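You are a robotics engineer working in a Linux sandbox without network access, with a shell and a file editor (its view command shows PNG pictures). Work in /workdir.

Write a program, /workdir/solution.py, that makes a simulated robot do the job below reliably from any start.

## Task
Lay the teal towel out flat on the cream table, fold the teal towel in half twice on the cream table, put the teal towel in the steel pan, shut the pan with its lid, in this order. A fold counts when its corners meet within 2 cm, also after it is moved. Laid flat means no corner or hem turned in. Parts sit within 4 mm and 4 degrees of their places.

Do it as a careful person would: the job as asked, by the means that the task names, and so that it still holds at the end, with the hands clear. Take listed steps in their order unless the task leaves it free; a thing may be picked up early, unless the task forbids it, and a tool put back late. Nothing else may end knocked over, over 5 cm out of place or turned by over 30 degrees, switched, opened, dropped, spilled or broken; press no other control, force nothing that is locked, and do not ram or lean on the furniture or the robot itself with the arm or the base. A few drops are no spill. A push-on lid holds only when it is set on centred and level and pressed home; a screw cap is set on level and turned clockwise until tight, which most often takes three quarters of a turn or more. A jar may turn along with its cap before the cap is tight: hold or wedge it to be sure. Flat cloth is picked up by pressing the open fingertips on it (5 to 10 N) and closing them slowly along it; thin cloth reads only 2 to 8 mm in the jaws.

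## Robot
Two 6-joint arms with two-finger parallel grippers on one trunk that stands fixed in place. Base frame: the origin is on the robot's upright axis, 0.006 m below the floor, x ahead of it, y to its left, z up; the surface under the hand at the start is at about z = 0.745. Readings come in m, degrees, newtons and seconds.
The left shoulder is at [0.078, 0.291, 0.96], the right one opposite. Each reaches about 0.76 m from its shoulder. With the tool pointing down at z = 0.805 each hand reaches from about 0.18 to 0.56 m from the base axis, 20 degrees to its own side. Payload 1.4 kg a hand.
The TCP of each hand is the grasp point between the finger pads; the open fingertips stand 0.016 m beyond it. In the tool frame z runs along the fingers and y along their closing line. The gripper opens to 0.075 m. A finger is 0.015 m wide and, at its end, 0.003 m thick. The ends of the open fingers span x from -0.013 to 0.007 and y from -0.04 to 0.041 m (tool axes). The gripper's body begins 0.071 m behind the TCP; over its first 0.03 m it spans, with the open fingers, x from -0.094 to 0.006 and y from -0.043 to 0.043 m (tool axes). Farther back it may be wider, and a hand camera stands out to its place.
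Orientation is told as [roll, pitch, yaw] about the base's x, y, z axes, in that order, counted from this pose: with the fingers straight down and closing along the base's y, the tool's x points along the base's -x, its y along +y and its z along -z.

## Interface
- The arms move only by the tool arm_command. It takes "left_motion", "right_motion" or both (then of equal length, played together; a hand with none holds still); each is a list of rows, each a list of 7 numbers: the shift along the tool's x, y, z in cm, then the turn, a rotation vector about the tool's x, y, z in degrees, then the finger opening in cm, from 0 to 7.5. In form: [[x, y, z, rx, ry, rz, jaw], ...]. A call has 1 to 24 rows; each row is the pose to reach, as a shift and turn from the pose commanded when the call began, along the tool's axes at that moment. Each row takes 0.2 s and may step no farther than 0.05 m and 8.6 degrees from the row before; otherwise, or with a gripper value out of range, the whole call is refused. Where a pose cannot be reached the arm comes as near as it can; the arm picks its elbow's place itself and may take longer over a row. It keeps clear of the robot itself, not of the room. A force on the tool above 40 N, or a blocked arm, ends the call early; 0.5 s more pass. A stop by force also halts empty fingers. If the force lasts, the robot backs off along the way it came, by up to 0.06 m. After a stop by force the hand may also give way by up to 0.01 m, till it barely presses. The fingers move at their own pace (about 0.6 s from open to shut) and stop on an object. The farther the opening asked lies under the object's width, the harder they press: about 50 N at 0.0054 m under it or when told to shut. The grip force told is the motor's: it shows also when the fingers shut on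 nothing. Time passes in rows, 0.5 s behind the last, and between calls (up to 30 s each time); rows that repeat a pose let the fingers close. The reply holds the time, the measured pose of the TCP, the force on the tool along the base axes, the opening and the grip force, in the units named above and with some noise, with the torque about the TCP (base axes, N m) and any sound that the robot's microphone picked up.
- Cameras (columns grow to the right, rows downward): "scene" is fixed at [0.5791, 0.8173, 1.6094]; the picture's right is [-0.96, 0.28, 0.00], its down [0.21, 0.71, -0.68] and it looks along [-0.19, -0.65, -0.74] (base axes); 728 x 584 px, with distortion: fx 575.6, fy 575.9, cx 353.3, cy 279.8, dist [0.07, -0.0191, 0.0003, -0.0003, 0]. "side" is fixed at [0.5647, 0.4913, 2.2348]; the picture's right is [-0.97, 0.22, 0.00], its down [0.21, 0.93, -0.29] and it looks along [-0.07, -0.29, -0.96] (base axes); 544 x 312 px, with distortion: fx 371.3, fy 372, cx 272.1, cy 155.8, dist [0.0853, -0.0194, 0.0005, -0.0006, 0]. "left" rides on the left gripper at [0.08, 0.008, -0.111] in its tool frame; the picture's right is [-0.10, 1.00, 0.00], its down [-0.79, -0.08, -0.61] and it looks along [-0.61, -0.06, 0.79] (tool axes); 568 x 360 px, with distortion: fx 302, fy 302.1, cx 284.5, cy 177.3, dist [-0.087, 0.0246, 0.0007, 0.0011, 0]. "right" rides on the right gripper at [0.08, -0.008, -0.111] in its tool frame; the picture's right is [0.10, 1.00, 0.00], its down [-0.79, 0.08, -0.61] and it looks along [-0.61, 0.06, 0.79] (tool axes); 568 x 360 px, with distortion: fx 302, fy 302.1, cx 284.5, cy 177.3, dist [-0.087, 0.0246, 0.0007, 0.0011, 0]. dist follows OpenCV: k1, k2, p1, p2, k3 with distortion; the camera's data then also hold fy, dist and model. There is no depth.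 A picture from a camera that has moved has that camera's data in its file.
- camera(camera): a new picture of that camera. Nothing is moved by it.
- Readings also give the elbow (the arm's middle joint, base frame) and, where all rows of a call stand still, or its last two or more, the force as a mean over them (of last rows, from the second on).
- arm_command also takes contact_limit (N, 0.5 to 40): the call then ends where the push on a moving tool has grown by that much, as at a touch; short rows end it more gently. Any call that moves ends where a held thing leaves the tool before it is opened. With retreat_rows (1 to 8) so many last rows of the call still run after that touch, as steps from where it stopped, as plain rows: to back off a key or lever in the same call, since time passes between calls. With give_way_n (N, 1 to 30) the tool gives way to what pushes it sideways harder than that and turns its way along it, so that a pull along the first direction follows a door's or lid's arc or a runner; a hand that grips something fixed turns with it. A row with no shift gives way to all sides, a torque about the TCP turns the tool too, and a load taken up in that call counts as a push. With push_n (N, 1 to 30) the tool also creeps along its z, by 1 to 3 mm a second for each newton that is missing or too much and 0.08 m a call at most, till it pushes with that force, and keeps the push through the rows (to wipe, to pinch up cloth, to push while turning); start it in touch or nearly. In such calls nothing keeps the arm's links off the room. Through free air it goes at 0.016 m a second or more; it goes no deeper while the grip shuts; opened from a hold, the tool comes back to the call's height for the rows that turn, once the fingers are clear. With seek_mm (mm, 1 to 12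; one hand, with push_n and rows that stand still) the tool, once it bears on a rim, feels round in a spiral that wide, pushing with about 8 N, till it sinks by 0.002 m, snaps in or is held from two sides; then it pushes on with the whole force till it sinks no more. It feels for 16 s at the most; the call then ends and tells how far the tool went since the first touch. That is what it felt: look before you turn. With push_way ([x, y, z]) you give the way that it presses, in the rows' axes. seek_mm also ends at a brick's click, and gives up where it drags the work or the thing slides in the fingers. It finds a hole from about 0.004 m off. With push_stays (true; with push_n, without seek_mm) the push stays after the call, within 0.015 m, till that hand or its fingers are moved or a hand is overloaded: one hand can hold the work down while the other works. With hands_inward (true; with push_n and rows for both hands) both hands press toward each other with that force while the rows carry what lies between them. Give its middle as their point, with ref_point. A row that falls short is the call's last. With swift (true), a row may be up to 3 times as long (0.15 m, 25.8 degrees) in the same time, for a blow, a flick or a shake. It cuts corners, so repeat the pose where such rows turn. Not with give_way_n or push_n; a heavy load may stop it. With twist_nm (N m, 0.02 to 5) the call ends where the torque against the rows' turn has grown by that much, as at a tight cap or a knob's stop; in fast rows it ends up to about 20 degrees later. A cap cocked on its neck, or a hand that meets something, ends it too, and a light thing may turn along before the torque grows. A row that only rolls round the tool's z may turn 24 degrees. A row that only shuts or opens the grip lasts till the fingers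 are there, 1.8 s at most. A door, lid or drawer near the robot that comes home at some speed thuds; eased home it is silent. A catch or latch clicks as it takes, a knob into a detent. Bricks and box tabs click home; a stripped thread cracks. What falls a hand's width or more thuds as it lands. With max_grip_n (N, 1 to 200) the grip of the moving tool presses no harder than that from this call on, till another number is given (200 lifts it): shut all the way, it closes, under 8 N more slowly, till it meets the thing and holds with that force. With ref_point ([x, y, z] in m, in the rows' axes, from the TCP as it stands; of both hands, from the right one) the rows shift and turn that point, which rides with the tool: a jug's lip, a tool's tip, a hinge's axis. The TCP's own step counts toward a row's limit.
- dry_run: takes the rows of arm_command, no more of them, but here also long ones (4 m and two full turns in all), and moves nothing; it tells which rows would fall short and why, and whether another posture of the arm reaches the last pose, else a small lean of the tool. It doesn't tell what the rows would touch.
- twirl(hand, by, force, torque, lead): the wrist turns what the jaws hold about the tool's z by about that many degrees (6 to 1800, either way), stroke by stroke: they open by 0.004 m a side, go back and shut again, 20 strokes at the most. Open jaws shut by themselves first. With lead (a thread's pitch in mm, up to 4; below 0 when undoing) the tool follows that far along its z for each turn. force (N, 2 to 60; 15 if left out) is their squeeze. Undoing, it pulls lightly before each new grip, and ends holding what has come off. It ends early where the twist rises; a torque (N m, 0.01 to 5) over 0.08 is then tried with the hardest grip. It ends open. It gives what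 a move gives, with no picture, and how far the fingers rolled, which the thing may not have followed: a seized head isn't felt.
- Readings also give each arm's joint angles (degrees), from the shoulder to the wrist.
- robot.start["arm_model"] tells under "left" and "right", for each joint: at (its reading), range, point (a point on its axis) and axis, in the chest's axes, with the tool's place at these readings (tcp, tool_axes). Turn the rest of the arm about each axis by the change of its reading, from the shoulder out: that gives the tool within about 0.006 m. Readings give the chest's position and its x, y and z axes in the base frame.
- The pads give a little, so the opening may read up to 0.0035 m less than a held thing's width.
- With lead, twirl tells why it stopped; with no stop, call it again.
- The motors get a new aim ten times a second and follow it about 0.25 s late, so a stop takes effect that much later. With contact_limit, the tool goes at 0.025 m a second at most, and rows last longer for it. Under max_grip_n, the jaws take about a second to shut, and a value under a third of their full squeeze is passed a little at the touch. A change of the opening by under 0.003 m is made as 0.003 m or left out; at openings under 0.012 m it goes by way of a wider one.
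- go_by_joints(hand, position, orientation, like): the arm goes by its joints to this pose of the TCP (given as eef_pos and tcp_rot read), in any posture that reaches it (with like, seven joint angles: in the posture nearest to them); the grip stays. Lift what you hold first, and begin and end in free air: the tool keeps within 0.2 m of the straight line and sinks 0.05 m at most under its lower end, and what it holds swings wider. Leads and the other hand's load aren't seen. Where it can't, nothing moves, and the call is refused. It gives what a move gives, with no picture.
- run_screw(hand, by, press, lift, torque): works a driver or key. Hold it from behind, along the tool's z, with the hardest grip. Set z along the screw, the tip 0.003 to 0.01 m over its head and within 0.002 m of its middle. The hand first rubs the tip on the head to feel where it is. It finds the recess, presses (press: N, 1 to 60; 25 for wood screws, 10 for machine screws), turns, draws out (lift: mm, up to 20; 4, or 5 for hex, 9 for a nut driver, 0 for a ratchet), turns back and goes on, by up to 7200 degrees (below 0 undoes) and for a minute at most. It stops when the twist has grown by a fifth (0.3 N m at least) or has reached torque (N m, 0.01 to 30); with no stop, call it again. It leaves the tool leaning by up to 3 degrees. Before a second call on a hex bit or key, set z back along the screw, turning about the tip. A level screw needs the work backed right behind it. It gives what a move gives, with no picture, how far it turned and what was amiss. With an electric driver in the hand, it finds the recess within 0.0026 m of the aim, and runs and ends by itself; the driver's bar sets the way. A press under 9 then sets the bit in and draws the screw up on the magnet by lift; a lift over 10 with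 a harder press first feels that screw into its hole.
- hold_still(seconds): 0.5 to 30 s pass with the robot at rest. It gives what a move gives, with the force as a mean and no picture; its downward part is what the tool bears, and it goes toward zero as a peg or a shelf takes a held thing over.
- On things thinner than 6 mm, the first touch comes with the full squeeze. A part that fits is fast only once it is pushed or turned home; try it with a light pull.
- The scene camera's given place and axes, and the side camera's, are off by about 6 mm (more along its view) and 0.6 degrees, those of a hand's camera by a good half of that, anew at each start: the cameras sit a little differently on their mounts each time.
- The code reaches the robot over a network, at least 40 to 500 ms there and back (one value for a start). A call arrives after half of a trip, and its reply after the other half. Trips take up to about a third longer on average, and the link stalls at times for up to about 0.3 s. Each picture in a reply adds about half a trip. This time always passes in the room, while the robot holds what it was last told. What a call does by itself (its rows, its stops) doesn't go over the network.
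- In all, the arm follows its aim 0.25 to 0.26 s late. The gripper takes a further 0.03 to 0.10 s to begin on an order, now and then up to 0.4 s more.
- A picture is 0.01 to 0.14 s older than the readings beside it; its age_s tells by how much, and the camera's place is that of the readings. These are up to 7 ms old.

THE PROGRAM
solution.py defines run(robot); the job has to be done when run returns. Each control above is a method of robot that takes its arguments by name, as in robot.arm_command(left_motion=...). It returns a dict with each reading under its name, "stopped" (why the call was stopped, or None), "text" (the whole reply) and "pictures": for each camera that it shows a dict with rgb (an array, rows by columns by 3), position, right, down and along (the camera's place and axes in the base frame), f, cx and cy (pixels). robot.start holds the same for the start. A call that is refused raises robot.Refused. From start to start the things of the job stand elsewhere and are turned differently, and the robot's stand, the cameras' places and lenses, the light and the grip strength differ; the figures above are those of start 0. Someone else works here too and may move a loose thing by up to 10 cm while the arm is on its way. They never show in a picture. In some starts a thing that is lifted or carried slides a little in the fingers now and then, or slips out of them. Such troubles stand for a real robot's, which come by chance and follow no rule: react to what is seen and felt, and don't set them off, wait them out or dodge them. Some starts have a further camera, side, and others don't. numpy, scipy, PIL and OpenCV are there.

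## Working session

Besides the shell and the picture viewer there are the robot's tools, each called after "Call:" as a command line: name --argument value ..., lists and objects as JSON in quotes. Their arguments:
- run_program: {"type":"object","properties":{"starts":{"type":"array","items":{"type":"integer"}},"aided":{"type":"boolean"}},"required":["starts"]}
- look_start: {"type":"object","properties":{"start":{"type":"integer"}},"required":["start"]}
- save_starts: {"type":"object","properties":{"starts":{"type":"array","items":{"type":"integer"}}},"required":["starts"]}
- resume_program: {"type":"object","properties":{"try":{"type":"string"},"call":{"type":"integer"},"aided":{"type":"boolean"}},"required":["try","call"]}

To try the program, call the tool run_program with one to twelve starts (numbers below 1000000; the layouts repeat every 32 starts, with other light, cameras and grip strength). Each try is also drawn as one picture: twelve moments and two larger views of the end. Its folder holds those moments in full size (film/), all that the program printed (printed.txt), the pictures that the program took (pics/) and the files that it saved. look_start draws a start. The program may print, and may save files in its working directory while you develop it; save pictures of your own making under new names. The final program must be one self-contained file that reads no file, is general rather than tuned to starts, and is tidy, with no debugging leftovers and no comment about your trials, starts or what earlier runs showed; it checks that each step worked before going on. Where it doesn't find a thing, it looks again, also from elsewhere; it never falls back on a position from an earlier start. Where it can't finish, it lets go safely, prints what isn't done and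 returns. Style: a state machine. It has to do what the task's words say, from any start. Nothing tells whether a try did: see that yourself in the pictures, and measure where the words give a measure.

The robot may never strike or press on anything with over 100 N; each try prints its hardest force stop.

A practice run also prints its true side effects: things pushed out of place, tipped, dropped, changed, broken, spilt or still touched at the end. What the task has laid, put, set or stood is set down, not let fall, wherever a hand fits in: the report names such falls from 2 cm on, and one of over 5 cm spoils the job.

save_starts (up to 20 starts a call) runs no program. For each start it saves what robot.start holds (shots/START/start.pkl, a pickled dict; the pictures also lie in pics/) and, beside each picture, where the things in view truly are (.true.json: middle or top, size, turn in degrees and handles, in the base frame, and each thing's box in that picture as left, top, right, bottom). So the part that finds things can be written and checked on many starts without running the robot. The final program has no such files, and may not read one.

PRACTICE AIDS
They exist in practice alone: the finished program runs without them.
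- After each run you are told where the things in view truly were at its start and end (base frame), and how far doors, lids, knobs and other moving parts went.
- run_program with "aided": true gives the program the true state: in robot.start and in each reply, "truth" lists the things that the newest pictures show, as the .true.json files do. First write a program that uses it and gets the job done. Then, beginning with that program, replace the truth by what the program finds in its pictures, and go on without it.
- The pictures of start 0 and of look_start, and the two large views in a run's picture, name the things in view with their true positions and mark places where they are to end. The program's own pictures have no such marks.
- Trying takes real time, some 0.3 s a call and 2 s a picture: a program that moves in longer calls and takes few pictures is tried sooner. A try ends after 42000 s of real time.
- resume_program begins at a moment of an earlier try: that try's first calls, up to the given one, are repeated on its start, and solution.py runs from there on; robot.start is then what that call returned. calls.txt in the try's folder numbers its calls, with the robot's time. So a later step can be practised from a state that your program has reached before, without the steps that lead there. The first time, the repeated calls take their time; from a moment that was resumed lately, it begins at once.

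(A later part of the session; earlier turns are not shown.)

```bash
cd /workdir && cat src/70_cloth.py src/72_bundle.py
```

```text
# ---------------------------------------------------------------- handling cloth

def finger_pose(point, axes, out, jaw):
    """The pose that has the tip of the finger on the side out at the point."""
    return tip_pose(point, axes).shifted(-axes[:, 1] * np.sign(axes[:2, 1] @ out) * (jaw / 2 + 0.003))


@dataclass
class EndGrip:
    """A grip across an end (1 the left one, -1 the right one) of the doubled towel, near its open corner."""
    hand: str
    end: int
    lean: float

    TILT, FROM_CORNER = 28, 0.048
    HELD_FROM_CORNER = 0.043
    # How far beyond the edge the outer finger is, and the opening. It is narrow, so that no hump gets between the fingers.
    BITE = np.vstack([np.linspace((0.012, 0.038), (-0.008, 0.034), 4), np.linspace((-0.01, 0.027), (-0.02, 0.0), 5)])

    def axes(self, out_angle, tilt):
        """For an end that points that way; tilt (degrees) points the fingers into the towel."""
        return tool_axes(out_angle - self.end * np.pi / 2, self.lean, -self.end * tilt * DEG)

    def letting_go(self, corner, out):
        """Where the fingertips have to open for the held corners to come down on that one, at the other end."""
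        return corner + self.end * leftward(out) * self.HELD_FROM_CORNER + out * (0.012 - 0.06 * self.lean)

    def closing(self, edge, out, z):
        """The poses and openings through which the outer finger sweeps the table."""
        return [(finger_pose(at_height(edge + out * beyond, z), self.axes(bearing(out), self.TILT), out, jaw), jaw)
                for beyond, jaw in self.BITE]


class Hands:
    """Pinching, carrying and letting go of cloth."""

    PINCH_JAW, HOVER, SQUEEZE = 0.045, 0.09, 40
    FIRM, THICK = 0.0022, 0.0068  # openings: of a sure pinch, of a wad

    def __init__(self, body, scene):
        self.body, self.scene = body, scene
        self.corner_yaw = dict.fromkeys(HANDS, np.pi)  # each hand's yaw, from the way in which its corner points

    def fits(self, hand, pose, jaw):
        """Whether the hand can press on the table there; a nearly straight arm would skid."""
        return (all(self.body.reaches(hand, pose.shifted(UP * rise)) for rise in (-0.015, 0.04))
                and posture_for(hand, pose)[2] > 50 * DEG and self.scene.gap_to_things(pose, jaw) > 0.006)

    def grip_pose(self, hand, spot, yaw, freedom=90):
        """A pose with both fingertips on the spot, as near to that yaw, or else to its opposite, as can be."""
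        point = at_height(spot, self.scene.floor(spot))
        options = itertools.product((0, 180), range(-freedom, freedom + 1, 15), range(-32, 41, 4))
        for flip, swerve, lean in sorted(options, key=lambda o: 0.1 * o[0] + abs(o[1]) + 2.5 * abs(o[2])):
            pose = tip_pose(point, tool_axes(yaw + (flip + swerve) * DEG, lean * DEG))
            if self.fits(hand, pose, self.PINCH_JAW) and all(
                    self.body.has_room(hand, pose.shifted(-back * pose.axes[:, 2])) for back in (0, self.HOVER)):
                return pose
        raise StepFailed("a part of the towel is out of reach")

    def gets_at(self, hand, spot):
        point, yaw = at_height(spot, self.scene.floor(spot)), bearing(spot - SHOULDER[hand][:2])
        return any(self.fits(hand, tip_pose(point, tool_axes(yaw, lean * DEG)), self.PINCH_JAW) for lean in range(-32, 41, 8))

    def hover(self, hand, grip, height=CLOTH, walls=True):
        """Bring the open hand over a grip, and see the towel from there, with or without what shows on the pan's walls."""
        spot = grip.to_base(TIP)
        self.body.go_to(hand, grip.shifted(-self.HOVER * grip.axes[:, 2]), JAW_OPEN)
        picture = self.body.look(hand)
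        return Outline([picture if walls else self.scene.without_walls(picture)], spot[2] + height - CLOTH / 2, spot, 0.3)

    def press(self, hand, steps, force=8, squeeze=SQUEEZE):
        """Press the open fingertips on the table, shut them through these steps of (pose, opening), and rise a little."""
        body, (grip, jaw) = self.body, steps[0]
        push = {"push_way": (-grip.axes[2]).tolist(), "max_grip_n": squeeze}
        body.go_to(hand, grip.shifted(UP * 0.04), jaw)
        body.sink(hand, grip, jaw, (0.025, 0.016, 0.008, 0.0))
        body.play({hand: [(None, jaw)] * 4}, push_n=force, **push)
        offset = body.aimed_pose(hand).p - grip.p
        rows = [(pose.shifted(offset), opening) for pose, opening in steps[1:]]
        for _ in range(3):
            if body.play({hand: rows}, push_n=force + 6, **push):  # more, so that they don't ride up
                break
            rows = [(None, body.opening(hand) / 2), (None, 0.0), (None, 0.0)]
        self.ease_off(hand, steps[-1][0].p[2] + 0.025)

    def pinch(self, hand, grip):
        self.press(hand, [(grip, jaw) for jaw in np.linspace(self.PINCH_JAW, 0, 9)])
        return self.body.opening(hand) > self.FIRM

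    def ease_off(self, hand, z, jaw=0.0):
        """Rise from a press, which has moved the aim down by an unknown way."""
        body = self.body
        goal = Pose(at_height(body.pose(hand).p, z), body.aimed_pose(hand).axes)
        body.aim[hand] = Pose(at_height(body.aim[hand].p, body.read_pose(hand).p[2] - 0.015), body.aim[hand].axes)
        for _ in range(3):
            body.move({hand: [(goal, jaw)]}, 0.4)
            if body.pose(hand).p[2] > z - 0.008:
                break

    def carrying_pose(self, hand, point, yaw, tip_over):
        """As near to that yaw as the wrist turns, and higher than the point if a thing is in the way."""
        radial = bearing(point - SHOULDER[hand])
        axes = turn(tip_over) @ tool_axes(radial + np.clip(wrap(yaw - radial), -100 * DEG, 100 * DEG))
        for rise in np.arange(0, 0.1, 0.01):
            pose = self.body.reaching_pose(hand, point + UP * rise, axes)
            if self.scene.gap_to_things(pose, 0.05) > 0.008:
                break
        return pose

    def carry(self, ways, speed=0.7, yaws=None, tipping=None):
        """Take the fingertips through points, turning each hand to its yaw by the end.

        The hands are upright, unless tipping gives a rotation vector for each point.
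        """
        body, paths = self.body, {}
        for hand, way in ways.items():
            points = refined(np.vstack([body.aimed_pose(hand).to_base(TIP), way]))
            tips = np.zeros_like(points) if tipping is None else refined(np.vstack([np.zeros(3), tipping]))
            radial = bearing(points[[0, -1]] - SHOULDER[hand])
            ends = np.array([body.yaw(hand), body.yaw(hand) if yaws is None else yaws[hand]])
            turning = np.linspace(*(radial + wrap(ends - radial)), len(points) + 1)[1:]
            paths[hand] = [self.carrying_pose(hand, *step) for step in zip(points, turning, tips)]
        self.guide(paths, speed)

    def end_poses(self, grip, steps):
        """The poses for steps of (place, height, way in which the gripped end points, tilt in degrees)."""
        rows = refined(np.array([np.r_[xy, self.scene.table_z + height, angle, tilt] for xy, height, angle, tilt in steps]))
        return [self.body.reaching_pose(grip.hand, row[:3], grip.axes(*row[3:])) for row in rows]

    def carry_end(self, grip, steps, speed):
        self.guide({grip.hand: self.end_poses(grip, steps)}, speed)

    def guide(self, paths, speed):
        """Go through poses without losing what is held. Where an arm falls short of one, go on to the next."""
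        body = self.body
        held = [hand for hand in HANDS if body.holds(hand)]
        while all(paths.values()):
            done = body.move({hand: [(pose, None) for pose in path] for hand, path in paths.items()}, speed)
            if not all(map(body.holds, held)):
                raise StepFailed("something slipped out of the fingers")
            if done:
                return
            if body.readings["stopped"]:
                raise StepFailed("an arm was held up")
            passed = max(np.argmin([length(pose.p - body.pose(hand).p) for pose in path]) for hand, path in paths.items())
            paths = {hand: path[passed + 1:] for hand, path in paths.items()}

    def tighten(self, most):
        """Part the hands until the towel between them holds them back; gives the span that keeps it just taut."""
        body = self.body
        while True:
            aimed = body.aimed_pose("left").to_base(TIP) - body.aimed_pose("right").to_base(TIP)
            span = length(body.tip("left") - body.tip("right"))
            if length(aimed) > min(most, span + 0.02):
                return span + 0.008
            parted = body.play({hand: [(body.aimed_pose(hand).shifted(SIDE[hand] * 0.007 * unit(aimed)), None)] for hand in HANDS})
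            if not parted or not all(map(body.holds, HANDS)):
                raise StepFailed("the towel slipped")

    def let_go(self, aways, jaw=0.05):
        """Open these hands and take each away by its shift."""
        body = self.body
        body.move({hand: [(None, jaw / 2), (None, jaw), (body.aimed_pose(hand).shifted(away / 3), jaw)]
                   for hand, away in aways.items()}, 0.4)
        self.carry({hand: [body.tip(hand) + away * 2 / 3] for hand, away in aways.items()})

    def put_down(self, strokes, first_jaw=0.0, last_jaw=PINCH_JAW):
        """Lower the fingertips onto the cloth, open them there while each hand makes its stroke, and rise."""
        body, paths = self.body, {}
        for hand, stroke in strokes.items():
            pose = body.aimed_pose(hand)
            sunk = self.scene.floor(body.tip(hand)) - 0.003 - pose.to_base(TIP)[2]
            paths[hand] = [(pose, None)]
            for share in np.linspace(0, 1, 7):
                step, jaw = pose.shifted(at_height(share * stroke, sunk)), np.interp(share, (0, 0.7), (first_jaw, last_jaw))
                paths[hand].append((step if self.scene.gap_to_things(step, jaw) > 0.003 else paths[hand][-1][0], jaw))
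        body.play(paths, 0.4)
        body.move({hand: [(path[-1][0].shifted(UP * rise), None) for rise in (0.02, 0.1)] for hand, path in paths.items()}, 0.6)

    def pinch_spot(self, hand, spot):
        grip = self.grip_pose(hand, spot, bearing(spot - SHOULDER[hand][:2]))
        self.hover(hand, grip)
        if not self.pinch(hand, grip):
            raise StepFailed("the fingers didn't get hold of the towel")

    def pinch_tip(self, hand, tip, out):
        """Pinch a corner that sticks out, looking again from just above it; gives the corner as last seen."""
        for inset, twist in ((0.04, 0), (0.047, 0), (0.04, 45), (0.045, 90)):
            for _ in range(3):
                seen = tip
                tip, out = self.hover(hand, self.grip_pose(hand, tip - out * inset, bearing(-out))).tip(out, tip)
                if length(tip - seen) < 0.02:
                    break
            if self.pinch(hand, self.grip_pose(hand, tip - out * inset, bearing(-out) + twist * DEG)):
                self.corner_yaw[hand] = self.body.yaw(hand) - bearing(out)
                return tip, out
        raise StepFailed("the fingers didn't get hold of a corner")

    def pinch_lone_tip(self, hand, tip, out):
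        """As pinch_tip; if other layers come with the corner, draw it out from under them and pinch it anew."""
        tip, out = self.pinch_tip(hand, tip, out)
        if self.body.opening(hand) > self.THICK:
            self.put_down({hand: 0.03 * out}, 0.03)
            tip, out = self.hover(hand, self.grip_pose(hand, tip - 0.02 * out, bearing(-out))).tip(out, tip)
            self.smooth({hand: tip - 0.014 * out}, {hand: 0.05 * out})
            self.pinch_tip(hand, tip + 0.03 * out, out)

    def pinch_middle(self, hand, near, far):
        """Pinch the hem halfway between two corners."""
        along = unit(far - near)
        out = SIDE[hand] * leftward(along)
        for inset in (0.017, 0.022):
            outline = self.hover(hand, self.grip_pose(hand, (near + far) / 2 - inset * out, bearing(-out), 0))
            near, far = outline.corner(out - along, near), outline.corner(out + along, far)
            spot = outline.edge(out, (near + far) / 2 + 0.0025 * along) - inset * out
            if self.pinch(hand, self.grip_pose(hand, spot, bearing(-out), 0)):
                return
        raise StepFailed("the fingers didn't get hold of a hem")

    def smooth(self, spots, strokes):
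        """Set the fingertips on these spots of the towel and draw them along."""
        for hand, spot in spots.items():
            grip = self.grip_pose(hand, spot, bearing(spot - SHOULDER[hand][:2]))
            self.body.go_to(hand, grip.shifted(UP * 0.04), 0.01)
        self.put_down(strokes, 0.01, 0.01)

    def can_take(self, grip, edge, out):
        return all(self.fits(grip.hand, pose, jaw + 0.01) for pose, jaw in grip.closing(edge, out, self.scene.table_z)[::8])

    def can_lay(self, grip, place, height, angle, tilt):
        return self.fits(grip.hand, tip_pose(at_height(place, self.scene.table_z + height), grip.axes(angle, tilt)), 0.04)

    def take_end(self, grip, corner, out):
        """Close the fingers across an end, one under both layers and one on top."""
        hand, inward = grip.hand, grip.end * leftward(out)
        spot = at_height(corner + inward * grip.FROM_CORNER, self.scene.table_z)
        outline = self.hover(hand, tip_pose(spot, grip.axes(bearing(out), 0)), 1.4 * CLOTH)
        edge = outline.edge(out, outline.corner(out - inward, corner) + inward * grip.FROM_CORNER)
        self.press(hand, grip.closing(edge, out, spot[2]), 6)
        dbg("took 2", self.body.opening(hand))
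        if not 0.0032 < self.body.opening(hand) < self.THICK:
            self.let_go({hand: at_height(0.045 * out, 0.06)})
            raise StepFailed("the fingers didn't get hold of both layers")

    def release(self, hand, way, steps, jaw):
        """Open the fingers, and take them through steps of (distance that way, rise)."""
        pose = self.body.aimed_pose(hand)
        self.body.move({hand: [(pose.shifted(at_height(ahead * way, rise)), jaw) for ahead, rise in steps]}, 0.25)
        self.carry({hand: [self.body.tip(hand) + UP * 0.05]})


# ---------------------------------------------------------------- handling the twice folded towel

@dataclass
class CornerGrip:
    """The fingers squeeze the open corner from both sides, which lines its layers up and keeps them together.

    The x axis of the towel's place points to the hems; the corner is at the left end (1) or at the right one (-1).
    """
    hand: str
    end: int
    facing: int  # 1 if the hand faces the way in which the corner points, else -1
    lean: float  # degrees

    def angle(self, place):
        return place.yaw + self.end * np.pi / 4

    def corner(self, place):
        return place.to_base(np.r_[TOWEL_HALF / 2 * [1, self.end], 0])

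    def axes(self, angle, more_lean=0.0):
        return tool_axes(angle + np.pi * (self.facing < 0), self.facing * (self.lean + more_lean) * DEG)

    def pose(self, place, depth=0.028):
        """The open fingertips stand just beside the towel; on its edges they would miss the lowest layer."""
        return tip_pose(self.corner(place) - at_height(depth * heading(self.angle(place)), 0), self.axes(self.angle(place)))

    def dragged(self, place, distance, aside):
        """Where the towel ends if the corner is drawn at that angle from its diagonal; it swings in behind."""
        way = bearing(self.corner(place) - place.p) + aside
        turned = level_pose(place.p, place.p[2], place.yaw + aside * (1 - np.exp(-distance / 0.25)))
        return turned.shifted(self.corner(place) - self.corner(turned) + at_height(distance * heading(way), 0))


class Bundle:
    """Carrying the twice folded towel."""

    # The fingertips on their way down to a place: across, along, height, and their twist in degrees.
    # The towel trails in over the rim, and the last pull goes across; else a corner would stay tucked under.
    LANDING = np.array([(0.015, -0.13, 0.3, 10), (0.015, -0.13, 0.17, 10), (-0.005, -0.06, 0.142, 10), (-0.04, 0.02, 0.11, 15),
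                        (-0.014, 0.047, 0.085, 18), (0.03, 0.075, 0.055, 11), (0.06, 0.097, 0.015, 0)])
    LIFTING = np.array([(0.052, 0.08, 0.06), (0.025, 0.05, 0.15), (0, 0.02, 0.28)])
    SQUEEZE = 15  # newtons; a harder grip leaves the corner crumpled
    FULL, RELEASE_JAW = 0.009, 0.06

    def __init__(self, body, scene, hands):
        self.body, self.scene, self.hands = body, scene, hands

    def grips(self, hand, end, place):
        """The most upright grip that can be made facing either way."""
        for facing in (1, -1):
            options = (CornerGrip(hand, end, facing, lean) for lean in sorted(range(-15, 31, 5), key=abs))
            yield from itertools.islice((grip for grip in options if self.hands.fits(hand, grip.pose(place), JAW_OPEN)), 1)

    def poses(self, grip, place, rows, lean=0):
        return [self.body.reaching_pose(grip.hand, place.to_base([x, grip.end * y, z]),
                                        grip.axes(grip.angle(place) + grip.end * twist * DEG, lean))
                for x, y, z, twist in rows]

    def landing(self, grip, goal):
        """How far the hand has to depart from the best way of laying the towel down there, and its poses."""
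        for lean in sorted(range(-50, 51, 5), key=abs):
            with suppress(StepFailed):
                last = self.poses(grip, goal, self.LANDING[-1:], lean)[0]
                if self.scene.gap_to_things(last.shifted(-0.012 * UP), self.RELEASE_JAW) > 0.004:
                    departure = length(turn_vector(grip.pose(goal).axes.T @ last.axes)) / DEG
                    return departure + abs(grip.lean), self.poses(grip, goal, [self.LANDING[0], *refined(self.LANDING)], lean)
        return np.inf, None

    def stower(self):
        return self.scene.nearer_hand(self.scene.places["pan"].p)

    def plan(self, grips):
        """The best of these grips, the place in the pan, and the poses that lay the towel there; None if none will do."""
        pan = self.scene.places["pan"]
        goals = [level_pose(pan.p, pan.p[2], pan.yaw + half_turn) for half_turn in (0, np.pi)]
        options = [(*self.landing(grip, goal), grip, goal) for grip, goal in itertools.product(grips, goals)]
        cost, poses, grip, goal = min(options, key=lambda option: option[0], default=(np.inf,) * 4)
        return (grip, goal, poses) if cost < 75 else None

    def plan_drag(self, end, place):
        """The grip with which the other hand draws the towel into the stower's reach, and the place where it ends."""
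        scene = self.scene
        pulls = sorted(itertools.product(np.arange(0.05, 0.36, 0.02), np.arange(-60, 61, 15) * DEG),
                       key=lambda pull: pull[0] + 0.05 * abs(pull[1]))
        for pull, grip in itertools.product(pulls, list(self.grips(OTHER[self.stower()], end, place))):
            goal = grip.dragged(place, *pull)
            rim = border(goal.p, goal.yaw, TOWEL_HALF / 2)
            room = min(-outside(scene.table, TABLE_HALF, rim).max(), *(outside(thing, OUTER_HALF, rim).min() for thing in scene.places.values()))
            if room > 0.025 and self.hands.fits(grip.hand, grip.pose(goal), JAW_OPEN) and all(
                    self.plan(self.grips(self.stower(), end, near)) for near in (goal, grip.dragged(place, pull[0] - 0.03, pull[1]))):
                return grip, goal
        raise StepFailed("the folded towel lies out of reach")

    def take(self, grip, place):
        """Get hold of all four layers; gives the towel's place as seen from close by."""
        hands, out, expected = self.hands, heading(grip.angle(place)), grip.corner(place)[:2]
        self.body.travel({OTHER[grip.hand]: rest_posture(OTHER[grip.hand], 30 * DEG)})
        corner = hands.hover(grip.hand, grip.pose(place), 2.5 * CLOTH, walls=False).square_corner(out, expected)
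        place = place.shifted(at_height(corner - expected, 0))
        hands.press(grip.hand, [(grip.pose(place), jaw) for jaw in np.linspace(JAW_OPEN, 0, 13)], 4, self.SQUEEZE)
        dbg_end("took", grip, place)
        return place

    def tidy(self, end, place):
        """Squeeze the corner and let it go again; False if no hand gets at it."""
        options = [grip for hand in HANDS for grip in self.grips(hand, end, place)]
        if options:
            grip = min(options, key=lambda grip: abs(grip.lean) + length(place.p - SHOULDER[grip.hand]))
            dbg("tidy", grip)
            self.take(grip, place)
            self.let_go(grip.hand)
            dbg_end("off", grip, place)
        return bool(options)

    def let_go(self, hand):
        self.hands.put_down({hand: np.zeros(2)}, 0.015, self.RELEASE_JAW)

    def drag(self, grip, place, goal):
        """Draw the towel along under the fingertips, which moves all its layers alike."""
        start, end = (grip.pose(spot, 0.053).shifted(UP * 0.002) for spot in (place, goal))
        self.body.travel({OTHER[grip.hand]: rest_posture(OTHER[grip.hand], 30 * DEG)})
        self.body.go_to(grip.hand, start.shifted(UP * 0.06), 0.025)
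        self.hands.guide({grip.hand: [start.towards(end, share) for share in (0, *np.linspace(0, 1, 8), 1)] + [end.shifted(UP * 0.09)]}, 0.25)
        dbg_end("off", grip, goal)

    def lift(self, grip, place, over):
        """Raise the towel from its place, and swing it to that pose."""
        hand = grip.hand
        self.hands.carry({hand: place.to_base(self.LIFTING * [1, grip.end, 1])}, 0.4)
        postures = np.linspace(self.body.aimed_posture(hand), posture_for(hand, over), 10)[1:]
        self.hands.guide({hand: [forward(hand, posture)[0] for posture in postures]}, 0.4)

    def lay(self, hand, poses):
        self.hands.guide({hand: poses}, 0.4)
        dbg("laid", self.body.opening(hand), mm((true_corners() - self.body.tip(hand)) @ -self.body.pose(hand).axes))
        self.let_go(hand)
```

```bash
cd /workdir && cat src/37_stack.py src/35_outline.py; sed -n 288,296p src/80_job.py
```

```text
# ---------------------------------------------------------------- measuring a fold

def spread(points):
    """The largest distance between any two points."""
    return length(points[:, None] - points).max()


class Stack:
    """Layers that end in a corner, which points between the ways out and side, as one picture shows them."""

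    CELL, MARGIN, CLEAR_STEP = 0.001, 0.025, 0.06

    def __init__(self, picture, z, near, out, side, radius=0.05):
        inward = np.arange(-self.MARGIN, 0.075, self.CELL)
        self.out, self.side = out, side
        self.corner = Outline([picture], z, near, radius + 0.07).corner(out + side, near, radius)
        self.grid = self.corner - inward[:, None, None] * side - inward[None, :, None] * out
        pixels = picture.project(at_height(self.grid, z))
        self.cloth, self.grey = sample(picture.towel, pixels) > 0.5, sample(picture.grey, pixels)
        self.cells = self.grid[ndimage.binary_erosion(self.cloth)]
        self.slant = (picture.camera.p[:2] - self.corner) / (picture.camera.p[2] - z)
        if len(self.cells) < 1000:
            raise StepFailed("the towel isn't where it was expected")

    def sticking_out(self, *shares):
        """The outermost corners, seen along ways between side (share 0) and out (share 1)."""
        return self.cells[[np.argmax(self.cells @ (share * self.out + (1 - share) * self.side)) for share in shares]]

    def notch(self):
        """How far to the side other layers stand out beyond the one that shows farthest out."""
        return np.ptp(self.sticking_out(0.15, 0.8) @ self.side)

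    def top_corner(self, reach):
        """Where the top layer's two edges meet, no farther in than that; each shows as a step up from its own shadow."""
        score = (self.last_edges(self.cloth, self.grey) + 0.02) * (self.last_edges(self.cloth.T, self.grey.T).T + 0.02)
        score /= 1 + (length(self.grid - self.corner) / 0.03) ** 2
        count = round((self.MARGIN + reach) / self.CELL)
        return self.grid[np.unravel_index(score[:count, :count].argmax(), (count, count))]

    def corners(self, reach, rise):
        """The outermost corners, and that of the top layer, which lies higher than they by the rise."""
        return np.vstack([self.top_corner(reach) + rise * self.slant, self.sticking_out(0.25, 0.5, 0.75)])

    def last_edges(self, cloth, grey):
        """For each cell, how clearly an edge runs down its column from there, with no other edge farther in."""
        step = np.roll(grey, -2, axis=1) - np.roll(grey, 1, axis=1)
        step -= np.maximum(ndimage.median_filter(step, (3, 13)), 0)
        step = np.where(np.roll(cloth, 3, axis=1), step / self.CLEAR_STEP, 1.0)
        step = np.clip(np.where(cloth, step, 0), -1.5, 1.5)
        lines = np.max([np.mean([np.roll(step, (-down, -round(slant * down)), axis=(0, 1)) for down in range(2, 24)], axis=0)
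                        for slant in np.arange(-0.3, 0.31, 0.075)], axis=0)
        lines = np.interp(lines, (0.2, 0.7, 1.5), (0, 0.8, 1))
        lines[:, 72:] = 0
        return lines * (1 - np.max([np.roll(lines, -shift, axis=1) for shift in range(7, 28)], axis=0))


# ---------------------------------------------------------------- finding the towel

CLOTH = 0.005


class Outline:
    """Where the towel covers a level plane, as some pictures show it."""

    CELL = 0.002

    def __init__(self, pictures, z, centre, reach, whole=False, beside=None):
        """With whole, only the largest patch counts. With beside, the pan's place, what its walls mirror is left out."""
        self.grid = plan_grid(centre, 0, reach, self.CELL)
        teal = np.zeros(self.grid.shape[:2], bool)
        bare = surely_bare = teal if beside is None else outside(beside, OUTER_HALF, self.grid) < 0
        for picture in pictures:
            pixels = picture.project(at_height(self.grid, z))
            covered = sample(picture.towel, pixels) > 0.5
            free = ~covered & (sample(cv2.dilate(picture.hidden, disc(4)), pixels, 1.0) == 0)
            teal, bare = teal | covered, bare | free
            surely_bare = surely_bare | free & (sample(picture.tealness, pixels) < 0.2)
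        teal &= ~surely_bare
        bare &= ~teal
        labels, _ = ndimage.label(cv2.dilate(teal.astype(np.uint8), disc(3)))
        sizes = np.bincount(labels[teal], minlength=labels.max() + 1)
        self.mask = teal & (sizes[labels] >= max(60, sizes.max() * whole))
        self.cells = self.grid[self.mask]
        self.rim = self.grid[self.mask & ndimage.binary_dilation(bare & ~ndimage.binary_fill_holes(self.mask))]
        self.cut_off = self.grid[self.mask & ndimage.binary_dilation(~teal & ~bare, iterations=2)]
        self.area = len(self.cells) * self.CELL ** 2
        if len(self.rim) < 10:
            raise StepFailed("the towel wasn't seen")

    def around(self, point, radius):
        return self.cells[length(self.cells - point[:2]) < radius]

    def corner(self, out, near=None, radius=0.06):
        """The point that sticks out farthest that way."""
        cells = self.cells if near is None else self.around(near, radius)
        if len(cells) < 40:
            raise StepFailed("the towel isn't where it was expected")
        reach = cells @ unit(out)
        return cells[reach > reach.max() - 0.003].mean(axis=0) + 0.002 * unit(out)

    def square_corner(self, out, near):
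        """The point of a right angle that just holds both edges, a few centimetres from the corner."""
        tip = self.corner(out, near)
        band = self.around(tip, 0.08) - tip
        band = band[np.abs(band @ out + 0.03) < 0.01]
        return tip + sum(normal * np.percentile(band @ normal, 99) / 2 for normal in (out + leftward(out), out - leftward(out)))

    def tip(self, out, near=None, radius=0.07):
        """A corner, and the way in which it points."""
        for _ in range(2):
            near, radius = self.corner(out, near, radius), 0.045
            out = unit(near - self.around(near, radius).mean(axis=0))
        return near, out

    def angle_at(self, corner, radius=0.04):
        return 2 * len(self.around(corner, radius)) * (self.CELL / radius) ** 2

    def edge(self, out, near):
        """Where the towel ends, going that way through a point."""
        aside, ahead = ((self.cells - near) @ np.column_stack([leftward(out), out])).T
        ahead = ahead[(np.abs(aside) < 0.01) & (np.abs(ahead) < 0.06)]
        if len(ahead) < 20:
            raise StepFailed("the towel isn't where it was expected")
        return near + out * np.sort(ahead)[-5]


class Shape:
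    """An outline taken as a rectangle. Its corners go by (1 far or -1 near, 1 left or -1 right)."""

    def __init__(self, outline, yaw):
        self.outline = outline
        centre, size, angle = cv2.minAreaRect((1000 * outline.cells).astype(np.float32))
        self.centre, self.size = np.array(centre) / 1000, np.sort(size) / 1000
        self.yaw = yaw + wrap((angle + 90 * (size[0] > size[1])) * DEG - yaw, np.pi)
        self.across, self.along = heading(self.yaw), leftward(heading(self.yaw))
        self.corners = {(i, j): outline.corner(i * self.across + j * self.along)
                        for i, j in ((1, 1), (-1, 1), (-1, -1), (1, -1))}
        self.angles = {key: outline.angle_at(corner) for key, corner in self.corners.items()}
        ring = np.array(list(self.corners.values()))
        following = np.roll(ring, -1, axis=0)
        self.widths, self.lengths = length(following - ring).reshape(2, 2).T
        self.raggedness = np.percentile(segment_distance(outline.rim[:, None], ring, following).min(axis=1), 99)

    def is_neat(self, folds):
        """Whether this is the towel lying flat, after so many folds. Only the far corners are then its own."""
        widths, lengths, area, bluntness, raggedness = (
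            ((0.278, 0.32), (0.425, 0.475), 0.124, 122 * DEG, 0.018),
            ((0.105, 0.175), (0.42, 0.49), 0.06, 132 * DEG, 0.03),
            ((0.124, 0.167), (0.19, 0.243), 0.028, 140 * DEG, 0.0175))[folds]
        own = [angle for (side, _), angle in self.angles.items() if side == 1 or not folds]
        return (widths[0] < min(self.widths) and self.size[0] < widths[1] and self.outline.area > area
                and lengths[0] < min(self.lengths) and self.size[1] < lengths[1]
                and max(own) < bluntness and self.raggedness < raggedness)

    def open_hem(self, tried):
        """The long side (1 far, -1 near) that lies best spread out, with both its corners free; None if neither.

        A side counts as worse for each time that it has been tried.
        """
        blunt = (58 if self.outline.area > 0.12 else 36) * DEG

        def flaw(side):
            span = length(self.corners[side, 1] - self.corners[side, -1])
            return max(abs(span - 0.44) / 0.05, *(abs(self.angles[side, j] - 92 * DEG) / blunt for j in (1, -1)))

        sides = [side for side in (-1, 1) if flaw(side) < 1 and tried.count(side) < 2 and self.outline.area > 0.085]
        return min(sides, key=lambda side: flaw(side) + 0.6 * tried.count(side), default=None)


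def hem_contrast(picture, z, start, end):
    """How clearly a hem that lies on other cloth shows, roughly along this line."""
    cloth = np.where(cv2.erode(picture.towel, disc(2)) > 0, picture.grey, np.float32(np.nan))
    share, across = np.linspace(0, 1, 50)[:, None, None], leftward(unit(end - start))
    best = 0.0
    for slant in np.arange(-0.03, 0.031, 0.002):
        aside = np.arange(-0.04, 0.04, 0.001)[:, None] + slant * (share - 0.5)
        strip = sample(cloth, picture.project(at_height(start + share * (end - start) + aside * across, z)), np.nan)
        dips = np.nan_to_num(np.clip(strip[:, :-6] + strip[:, 6:] - 2 * strip[:, 3:-3], -0.25, 0.25))
        best = max(best, dips.mean(axis=0).max())
    return best
        span = length(body.tip("left") - body.tip("right"))
        self.hands.carry(self.both((-0.13, 0.25, span), (-0.03, 0.18, span), (0.14, 0.04, span)))
        pictures = [body.look(name) for name in HANDS + ("scene",)]
        outline, ends = self.outline(pictures, CLOTH), {hand: body.tip(hand)[:2] for hand in HANDS}
        along = unit(ends["left"] - ends["right"])
        outs = {hand: unit(leftward(along) + SIDE[hand] * 0.25 * along) for hand in HANDS}
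        tips = {hand: sum(ends.values()) / 2 + 0.185 * leftward(along) + SIDE[hand] * 0.097 * along for hand in HANDS}
        for hand in HANDS:
            with suppress(StepFailed):
```

```bash
cd /workdir && cat src/60_world.py; cat dev/var.py; cat dev/load.py; cat dev/t94.py; cat dev/ed.py
```

```text
# ---------------------------------------------------------------- what is known of the table

class Scene:
    """The table, the lid and the pan, and the looks that keep their places up to date."""

    SURE, LIKELY = 0.7, 0.5

    def __init__(self, body):
        self.body = body
        self.table_z = 0.74
        self.places = {}
        self.table = None

    def clear_view(self, points):
        """Draw the arms in so that the scene camera sees these points."""
        camera = self.body.lenses["scene"].told.p
        goals = {}
        for hand in HANDS:
            def cost(swing):
                balls = arm_balls(hand, rest_posture(hand, swing))
                gaps = segment_distance(balls[:, None, :3], points[None], camera) - balls[:, 3:]
                return np.mean(gaps.min(axis=0) < 0.02) + 0.03 * abs(swing - 15 * DEG)

            goals[hand] = rest_posture(hand, min(np.arange(-30, 121, 15) * DEG, key=cost))
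        self.body.travel(goals, JAW_OPEN)

    def sighting(self, hand, target, axes, distance):
        """The pose from which the hand's camera has the target between the open fingertips."""
        lens = self.body.calibration.mount(hand).p
        return Pose(target - axes @ (lens + distance * unit(np.array([0.008, 0, FINGERTIP]) - lens)), axes)

    def viewpoints(self, hand, target, distances):
        """Postures in free air from which a hand sees the target."""
        slants = np.array([-24, -12, 0, 12, 24]) * DEG
        poses = (self.sighting(hand, target, turn([aside, -ahead, 0]) @ tool_axes(yaw * DEG), distance)
                 for yaw, ahead, aside, distance in itertools.product(range(-140, 141, 20), slants, slants, distances))
        return [posture_for(hand, pose) for pose in poses
                if pose.p[2] > self.table_z + 0.13 and pose.p[0] < 0.62 and self.body.reaches(hand, pose, 7 * DEG)]

    def view(self, hand, target, distance, slant=0.0):
        """A picture of a place on the table from above; slant is the level part of the unit vector to the camera."""
        body, target = self.body, at_height(target, self.table_z)
        options = [q for q in self.viewpoints(hand, target, (distance, 1.25 * distance)) if body.has_room(hand, forward(hand, q)[0])]
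        now = {name: body.posture(name) for name in HANDS}

        def cost(posture):
            sight = (forward(hand, posture)[0] @ body.calibration.mount(hand)).p - target
            return (length(unit(sight)[:2] - slant) + length(sight) + 0.12 * length(posture - now[hand])
                    + max(0.0, abs(posture[4]) - 20 * DEG) + 2 * (arms_gap({**now, hand: posture}) < 0.05))

        if options:
            body.travel({hand: min(options, key=cost)}, JAW_OPEN)
        return body.look(hand)

    def low_view(self, hand, target, out):
        """A picture of an edge of the towel from the side out, as flat as there is room for; None if there is none."""
        body, target = self.body, at_height(target, self.table_z)
        for lean, distance in itertools.product((28, 22, 16, 10), (0.225, 0.26)):
            pose = self.sighting(hand, target, tool_axes(bearing(-out), lean * DEG), distance)
            way = [pose.shifted(UP * 0.08), pose]
            if self.gap_to_things(pose, JAW_OPEN) > 0.015 and all(body.reaches(hand, p) and body.has_room(hand, p) for p in way):
                for step in way:
                    body.go_to(hand, step, JAW_OPEN)
                picture = body.look(hand)
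                body.go_to(hand, way[0])
                return self.without_walls(picture)
        return None

    def close_view(self, hand, target, slant=0.0):
        return self.without_walls(self.view(hand, target, 0.29, slant))

    def without_walls(self, picture):
        """Mask the walls of the pan, which mirror the towel."""
        before, picture.hidden = picture.hidden, np.zeros_like(picture.hidden)
        for wall in SOLIDS["pan"]:
            picture.hide_hull(self.places["pan"].to_base(box_corners(wall + [[-0.003], [0.003]])))
        picture.towel[picture.hidden > 0] = 0
        picture.hidden |= before
        return picture

    def gap_to_things(self, pose, jaw, names=("lid", "pan")):
        """How far a hand at this pose is from the lid and from the pan."""
        balls = np.vstack([HAND_BALLS[:2] + [0, side * jaw / 2, 0, -0.004] for side in (1, -1)] + [HAND_BALLS[2:]])
        return min(box_gap(self.places[name].from_base(pose.to_base(balls[:, :3])), balls[:, 3], box)
                   for name in names for box in SOLIDS[name])

    def floor(self, spot):
        """The height of what a towel lies on there."""
        return self.table_z + SOLIDS["lid"][0, 1, 2] * (outside(self.places["lid"], OUTER_HALF, spot) < 0)

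    def tour(self, hand, targets):
        """Pictures of each target from postures as unlike as can be."""
        chosen = []
        away = rest_posture(OTHER[hand], 70 * DEG)
        for target, count in targets:
            options = [q for q in self.viewpoints(hand, target, (0.36, 0.46, 0.6))
                       if arms_gap({hand: q, OTHER[hand]: away}) > 0.04]
            for _ in range(count if options else 0):
                chosen.append(max(options, key=lambda q: min([length((q - c) * [1, 1, 1, 1, 1.5, 1]) for c in chosen] + [2])
                                  - 3 * length(forward(hand, q)[0].p - target)))
        pictures = []
        while chosen:
            chosen.sort(key=lambda q: -np.abs(q - self.body.posture(hand)).max())
            self.body.travel({hand: chosen.pop(), OTHER[hand]: away}, JAW_OPEN)
            pictures.append(self.body.look(hand))
        return pictures

    def search(self):
        """Find the lid and the pan roughly, anywhere on the table."""
        area = at_height(plan_grid((0.42, 0), 0, 0.6, 0.1)[:, 3:10].reshape(-1, 2), self.table_z)
        self.clear_view(area)
        found = {}
        pictures = [self.body.look("scene")]
        for swing in (-35, 0, 35, 70, None):
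            for picture, name in itertools.product(pictures, FRAMES):
                score, place = search_frame(picture, name, self.table_z,
                                            avoid=found["lid"][1] if name == "pan" and "lid" in found else None)
                if score > found.get(name, (0.45,))[0]:
                    found[name] = (score, place)
            if swing is None or len(found) == 2 and min(score for score, _ in found.values()) > 0.55:
                break
            self.body.travel({hand: rest_posture(hand, swing * DEG) for hand in HANDS})
            pictures = [self.body.look(hand) for hand in HANDS]
        if len(found) < 2:
            raise StepFailed("the lid or the pan wasn't found")
        self.places = {name: place for name, (_, place) in found.items()}

    def calibrate(self):
        """Look at the lid and the pan with every camera, and fit one true frame to it all."""
        self.search()
        pictures = [self.body.look("scene")]
        for hand in HANDS:
            near, far = sorted((place.p for place in self.places.values()), key=lambda p: length(p - SHOULDER[hand]))
            pictures += self.tour(hand, [(far, 3), (near, 4)])
        self.fit_to(pictures)
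        self.table = find_table(pictures, self.places)

    def camera_fixes(self, name, pictures, known, doubt):
        """Place a thing by the first of the known cameras that sees it well, and then all cameras by the thing."""
        showing = [p for p in pictures if p.name == "scene" or length(p.project(self.places[name].p) - p.middle) < 150]
        for picture in sorted(showing, key=lambda p: length((p.camera.p - self.places[name].p)[:2])):
            if picture.name in known and self.locate(name, [picture]):
                break
        return [fix_camera(p, name, self.places[name], doubt if p.name in known else 8) for p in showing]

    def fit_to(self, pictures):
        """First by the lid, which is hard to mistake, then by both things."""
        fixes, misfits = [], []
        for names, doubt in ((["lid"], 8), (FRAMES, 4), (FRAMES, 1.5)):
            known = {fix.picture.name for fix in fixes} | {"scene"}
            fixes = [fix for name in names for fix in self.camera_fixes(name, pictures, known, doubt) if fix]
            if fixes:
                self.places, misfits = self.body.calibration.fit(fixes, self.places, pictures)
                self.table_z = self.places["lid"].p[2]
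        agreeing = Counter(fix.picture.name for fix, misfit in zip(fixes, misfits) if misfit < 5)
        if min(agreeing[hand] for hand in HANDS) < 2:
            raise StepFailed("the cameras don't agree")

    def nearer_hand(self, point):
        return min(HANDS, key=lambda hand: length((point[:2] - SHOULDER[hand][:2])))

    def locate(self, name, pictures):
        """Bring a thing's place up to date; False if the pictures don't show it near its last place."""
        known = self.places[name]
        place, share = refine_place(pictures, name, known)
        if share < self.SURE or length(place.p - known.p) > 0.01:
            other = next(self.places[key] for key in FRAMES if key != name)
            for picture in pictures:
                score, rough = search_frame(picture, name, self.table_z, known.p, 0.36, avoid=other)
                if rough is not None:
                    anew, agreeing = refine_place(pictures, name, rough, (9, 5, 3))
                    if agreeing > share + (-0.05 if score > 0.62 else 0.1):
                        place, share = anew, agreeing
        if share > self.LIKELY:
            self.places[name] = place
        return share > self.LIKELY

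    def has_moved(self, name):
        """Whether the scene camera shows a thing at another place than its last."""
        known = self.places[name]
        self.locate(name, [self.body.look("scene")])
        if length(self.places[name].p - known.p) < 0.015 and abs(wrap(self.places[name].yaw - known.yaw, np.pi)) < 4 * DEG:
            self.places[name] = known
        return self.places[name] is not known

    def find(self, name):
        """Look at a thing from close by and, if it isn't there, search for it."""
        for distance in (0.4, 0.55, 0.45):
            centre = self.places[name].p
            if self.locate(name, [self.view(self.nearer_hand(centre), centre, distance)]):
                return self.places[name]
            if distance > 0.5:
                self.search()
        raise StepFailed(f"the {name} wasn't found")

    def showing_towel(self, pictures):
        """These pictures and, until one shows the towel, more: of the inside of the pan, then of the rest of the table."""
        for spot in [self.places["pan"].p, *(np.array([0.4, y]) for y in (0.0, -0.3, 0.3, -0.55, 0.55))]:
            with suppress(StepFailed):
                Outline(pictures, self.table_z, self.table.p, 0.65)
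                break
            pictures = pictures + [self.view(self.nearer_hand(spot), spot, 0.45)]
        return pictures

    def survey(self, pictures, height, centre, beside):
        """The towel's outline, with further looks at the parts that these pictures don't show."""
        for _ in range(4):
            outline = Outline(pictures, self.table_z + height, centre, 0.65, True, beside)
            if len(outline.cut_off) < 12:
                break
            spot = outline.cut_off[length(outline.cut_off - outline.cells.mean(axis=0)).argmax()]
            pictures = pictures + [self.view(self.nearer_hand(spot), spot, 0.38)]
        return outline

    def overview(self, centre):
        """A picture of the table with the arms out of the way; things that were moved are found anew."""
        around = plan_grid(centre, 0, 0.28, 0.07).reshape(-1, 2)
        rims = [border(place.p, place.yaw, OUTER_HALF)[::5] for place in self.places.values()]
        self.clear_view(at_height(np.vstack([around] + rims), self.table_z))
        picture = self.body.look("scene")
        for name in FRAMES:
            if not self.locate(name, [picture]):
                centre = self.places[name].p
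                self.locate(name, [self.view(self.nearer_hand(centre), centre, 0.45)])
        for wall in SOLIDS["pan"]:
            picture.hide_hull(self.places["pan"].to_base(box_corners(wall)))
        return picture
MAX_T=1250
def after(job,name,nxt):
    global MAX_T
    if name=='fold_once' and ROBOT.t<1200: MAX_T=max(MAX_T,ROBOT.t+400)
    if nxt is State.FETCH_LID and not job.stowed: MAX_T=max(MAX_T,ROBOT.t+200)
    if nxt is State.GRAB and ROBOT.t>950: MAX_T=0
    return nxt
import glob,pickle,json,sys,time
sys.path.insert(0,'/workdir/dev')
from mont import mont
for f in sorted(glob.glob('/workdir/src/*.py')): exec(compile(open(f).read(),f,'exec'))
np.set_printoptions(precision=3,suppress=True,linewidth=200)
SHOTS=sorted(int(f.split('/')[-1]) for f in glob.glob('/workdir/shots/*'))
def shot(s):
    d=pickle.load(open(f'/workdir/shots/{s}/start.pkl','rb'))
    t=json.load(open(f'/workdir/shots/{s}/pics/000_scene.true.json'))['things']
    return d,{x['name'].split()[-1]:x for x in t}
def rpose(d,h): return Pose(np.array(d[h+'_eef_pos']),Rotation.from_euler('xyz',d[h+'_tcp_rot'],degrees=True).as_matrix()@TOOL_DOWN)
def calls(run):
    out=[]
    with open(f'/workdir/runs/{run}/calls.pkl','rb') as f:
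        while True:
            try: out.append(pickle.load(f))
            except EOFError: return out
def decode(r):
    r=dict(r);r['pictures']={k:dict(v,rgb=cv2.imdecode(v['rgb'],1)) for k,v in r['pictures'].items()};return r
class Replay:
    class Refused(Exception):pass
    def __init__(s,run):
        s.c=calls(run);s.n=0;s.truth={};s.start=s.get(0)
    def get(s,n):
        r=decode(s.c[n][2])
        for x in r.get('truth') or []: s.truth[x['name'].split()[-1]]=x
        return r
    def __getattr__(s,name):
        def call(**kw):
            s.n+=1;assert s.c[s.n][0]==name,(s.n,name);return s.get(s.n)
        return call
def picture_at(R,b,n):
    k=n
    while 'left_eef_pos' not in R.c[k][2]:k-=1
    b.readings=R.c[k][2];R.n=n-1;p=b.look(R.c[n][1]['camera']);p.n=n;p.readings=b.readings;return p
import io,zlib,os,re
def snaps(run):
    out={}
    with open(f'/workdir/runs/{run}/snaps.pkl','rb') as f:
        while True:
            try:n,b=pickle.load(f);out[n]=b
            except EOFError:return out
class _U(pickle.Unpickler):
    def persistent_load(s,k): return s.R if k=='ROBOT' else globals()[k]
def job_at(run,n,R=None):
    S=snaps(run);k=max(x for x in S if x<=n);u=_U(io.BytesIO(zlib.decompress(S[k])));u.R=R or Replay(run);u.R.n=k;return u.load(),u.R
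def runs(k): return [os.path.basename(d) for d in sorted(glob.glob(f'/workdir/runs/{k}_*'))]
def logs(run,word): return [int(m.group(1)) for m in re.finditer(r'^ *(\d+) (?:t\d+ )?'+word,open(f'/workdir/runs/{run}/log.txt').read(),re.M)]
def pics(R,b,lo,hi): return [picture_at(R,b,n) for n in range(lo,hi+1) if R.c[n][0]=='camera']
dbg=dbg_lid=dbg_shape=dbg_end=lambda *a:None
import re,sys,glob,numpy as np
o=[]
for k in sys.argv[1:]:
  for f in sorted(glob.glob(f'/workdir/runs/{k}_*/log.txt')):
    for l in open(f):
        if m:=re.search(r'size \[(\d+), (\d+)\] w \[(\d+), (\d+)\].*rag (\d+)',l): sz=f"{m[1]}x{m[2]}w{min(int(m[3]),int(m[4]))}r{m[5]}"
        if m:=re.search(r' (CHECK_\w+)',l): st=m[1][6]
        if m:=re.search(r'(\d+) stack (\S+?)c\d+ true (\d+)',l): o.append((st,int(m[3]),f"{m[3]}:{m[2]} {sz} {f.split('/')[3][9:]}@{m[1]}"))
for s in 'FP': print(s,' | '.join(x[2] for x in sorted(o) if x[0]==s))
import glob
def F(k): return glob.glob(f'/workdir/src/{k}_*.py')[0] if isinstance(k,int) or k=='00' else '/workdir/'+k
def sub(f,a,b,n=1):
    f=F(f);s=open(f).read();assert a in s,(f,a);open(f,'w').write(s.replace(a,b,n))
def put(f,head,new):
    """replace the def/class that starts with head by new"""
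    f=F(f);L=open(f).read().split('\n');k=[i for i,l in enumerate(L) if l.lstrip().startswith(head)];assert len(k)==1,(head,k);i=k[0];ind=len(L[i])-len(L[i].lstrip());j=i+1
    while j<len(L) and (not L[j].strip() or len(L[j])-len(L[j].lstrip())>ind): j+=1
    while not L[j-1].strip(): j-=1
    open(f,'w').write('\n'.join(L[:i]+new.strip('\n').split('\n')+L[j:]) if new else '\n'.join(L[:i-1]+L[j:]))
def add(f,new): open(F(f),'a').write(new)
```

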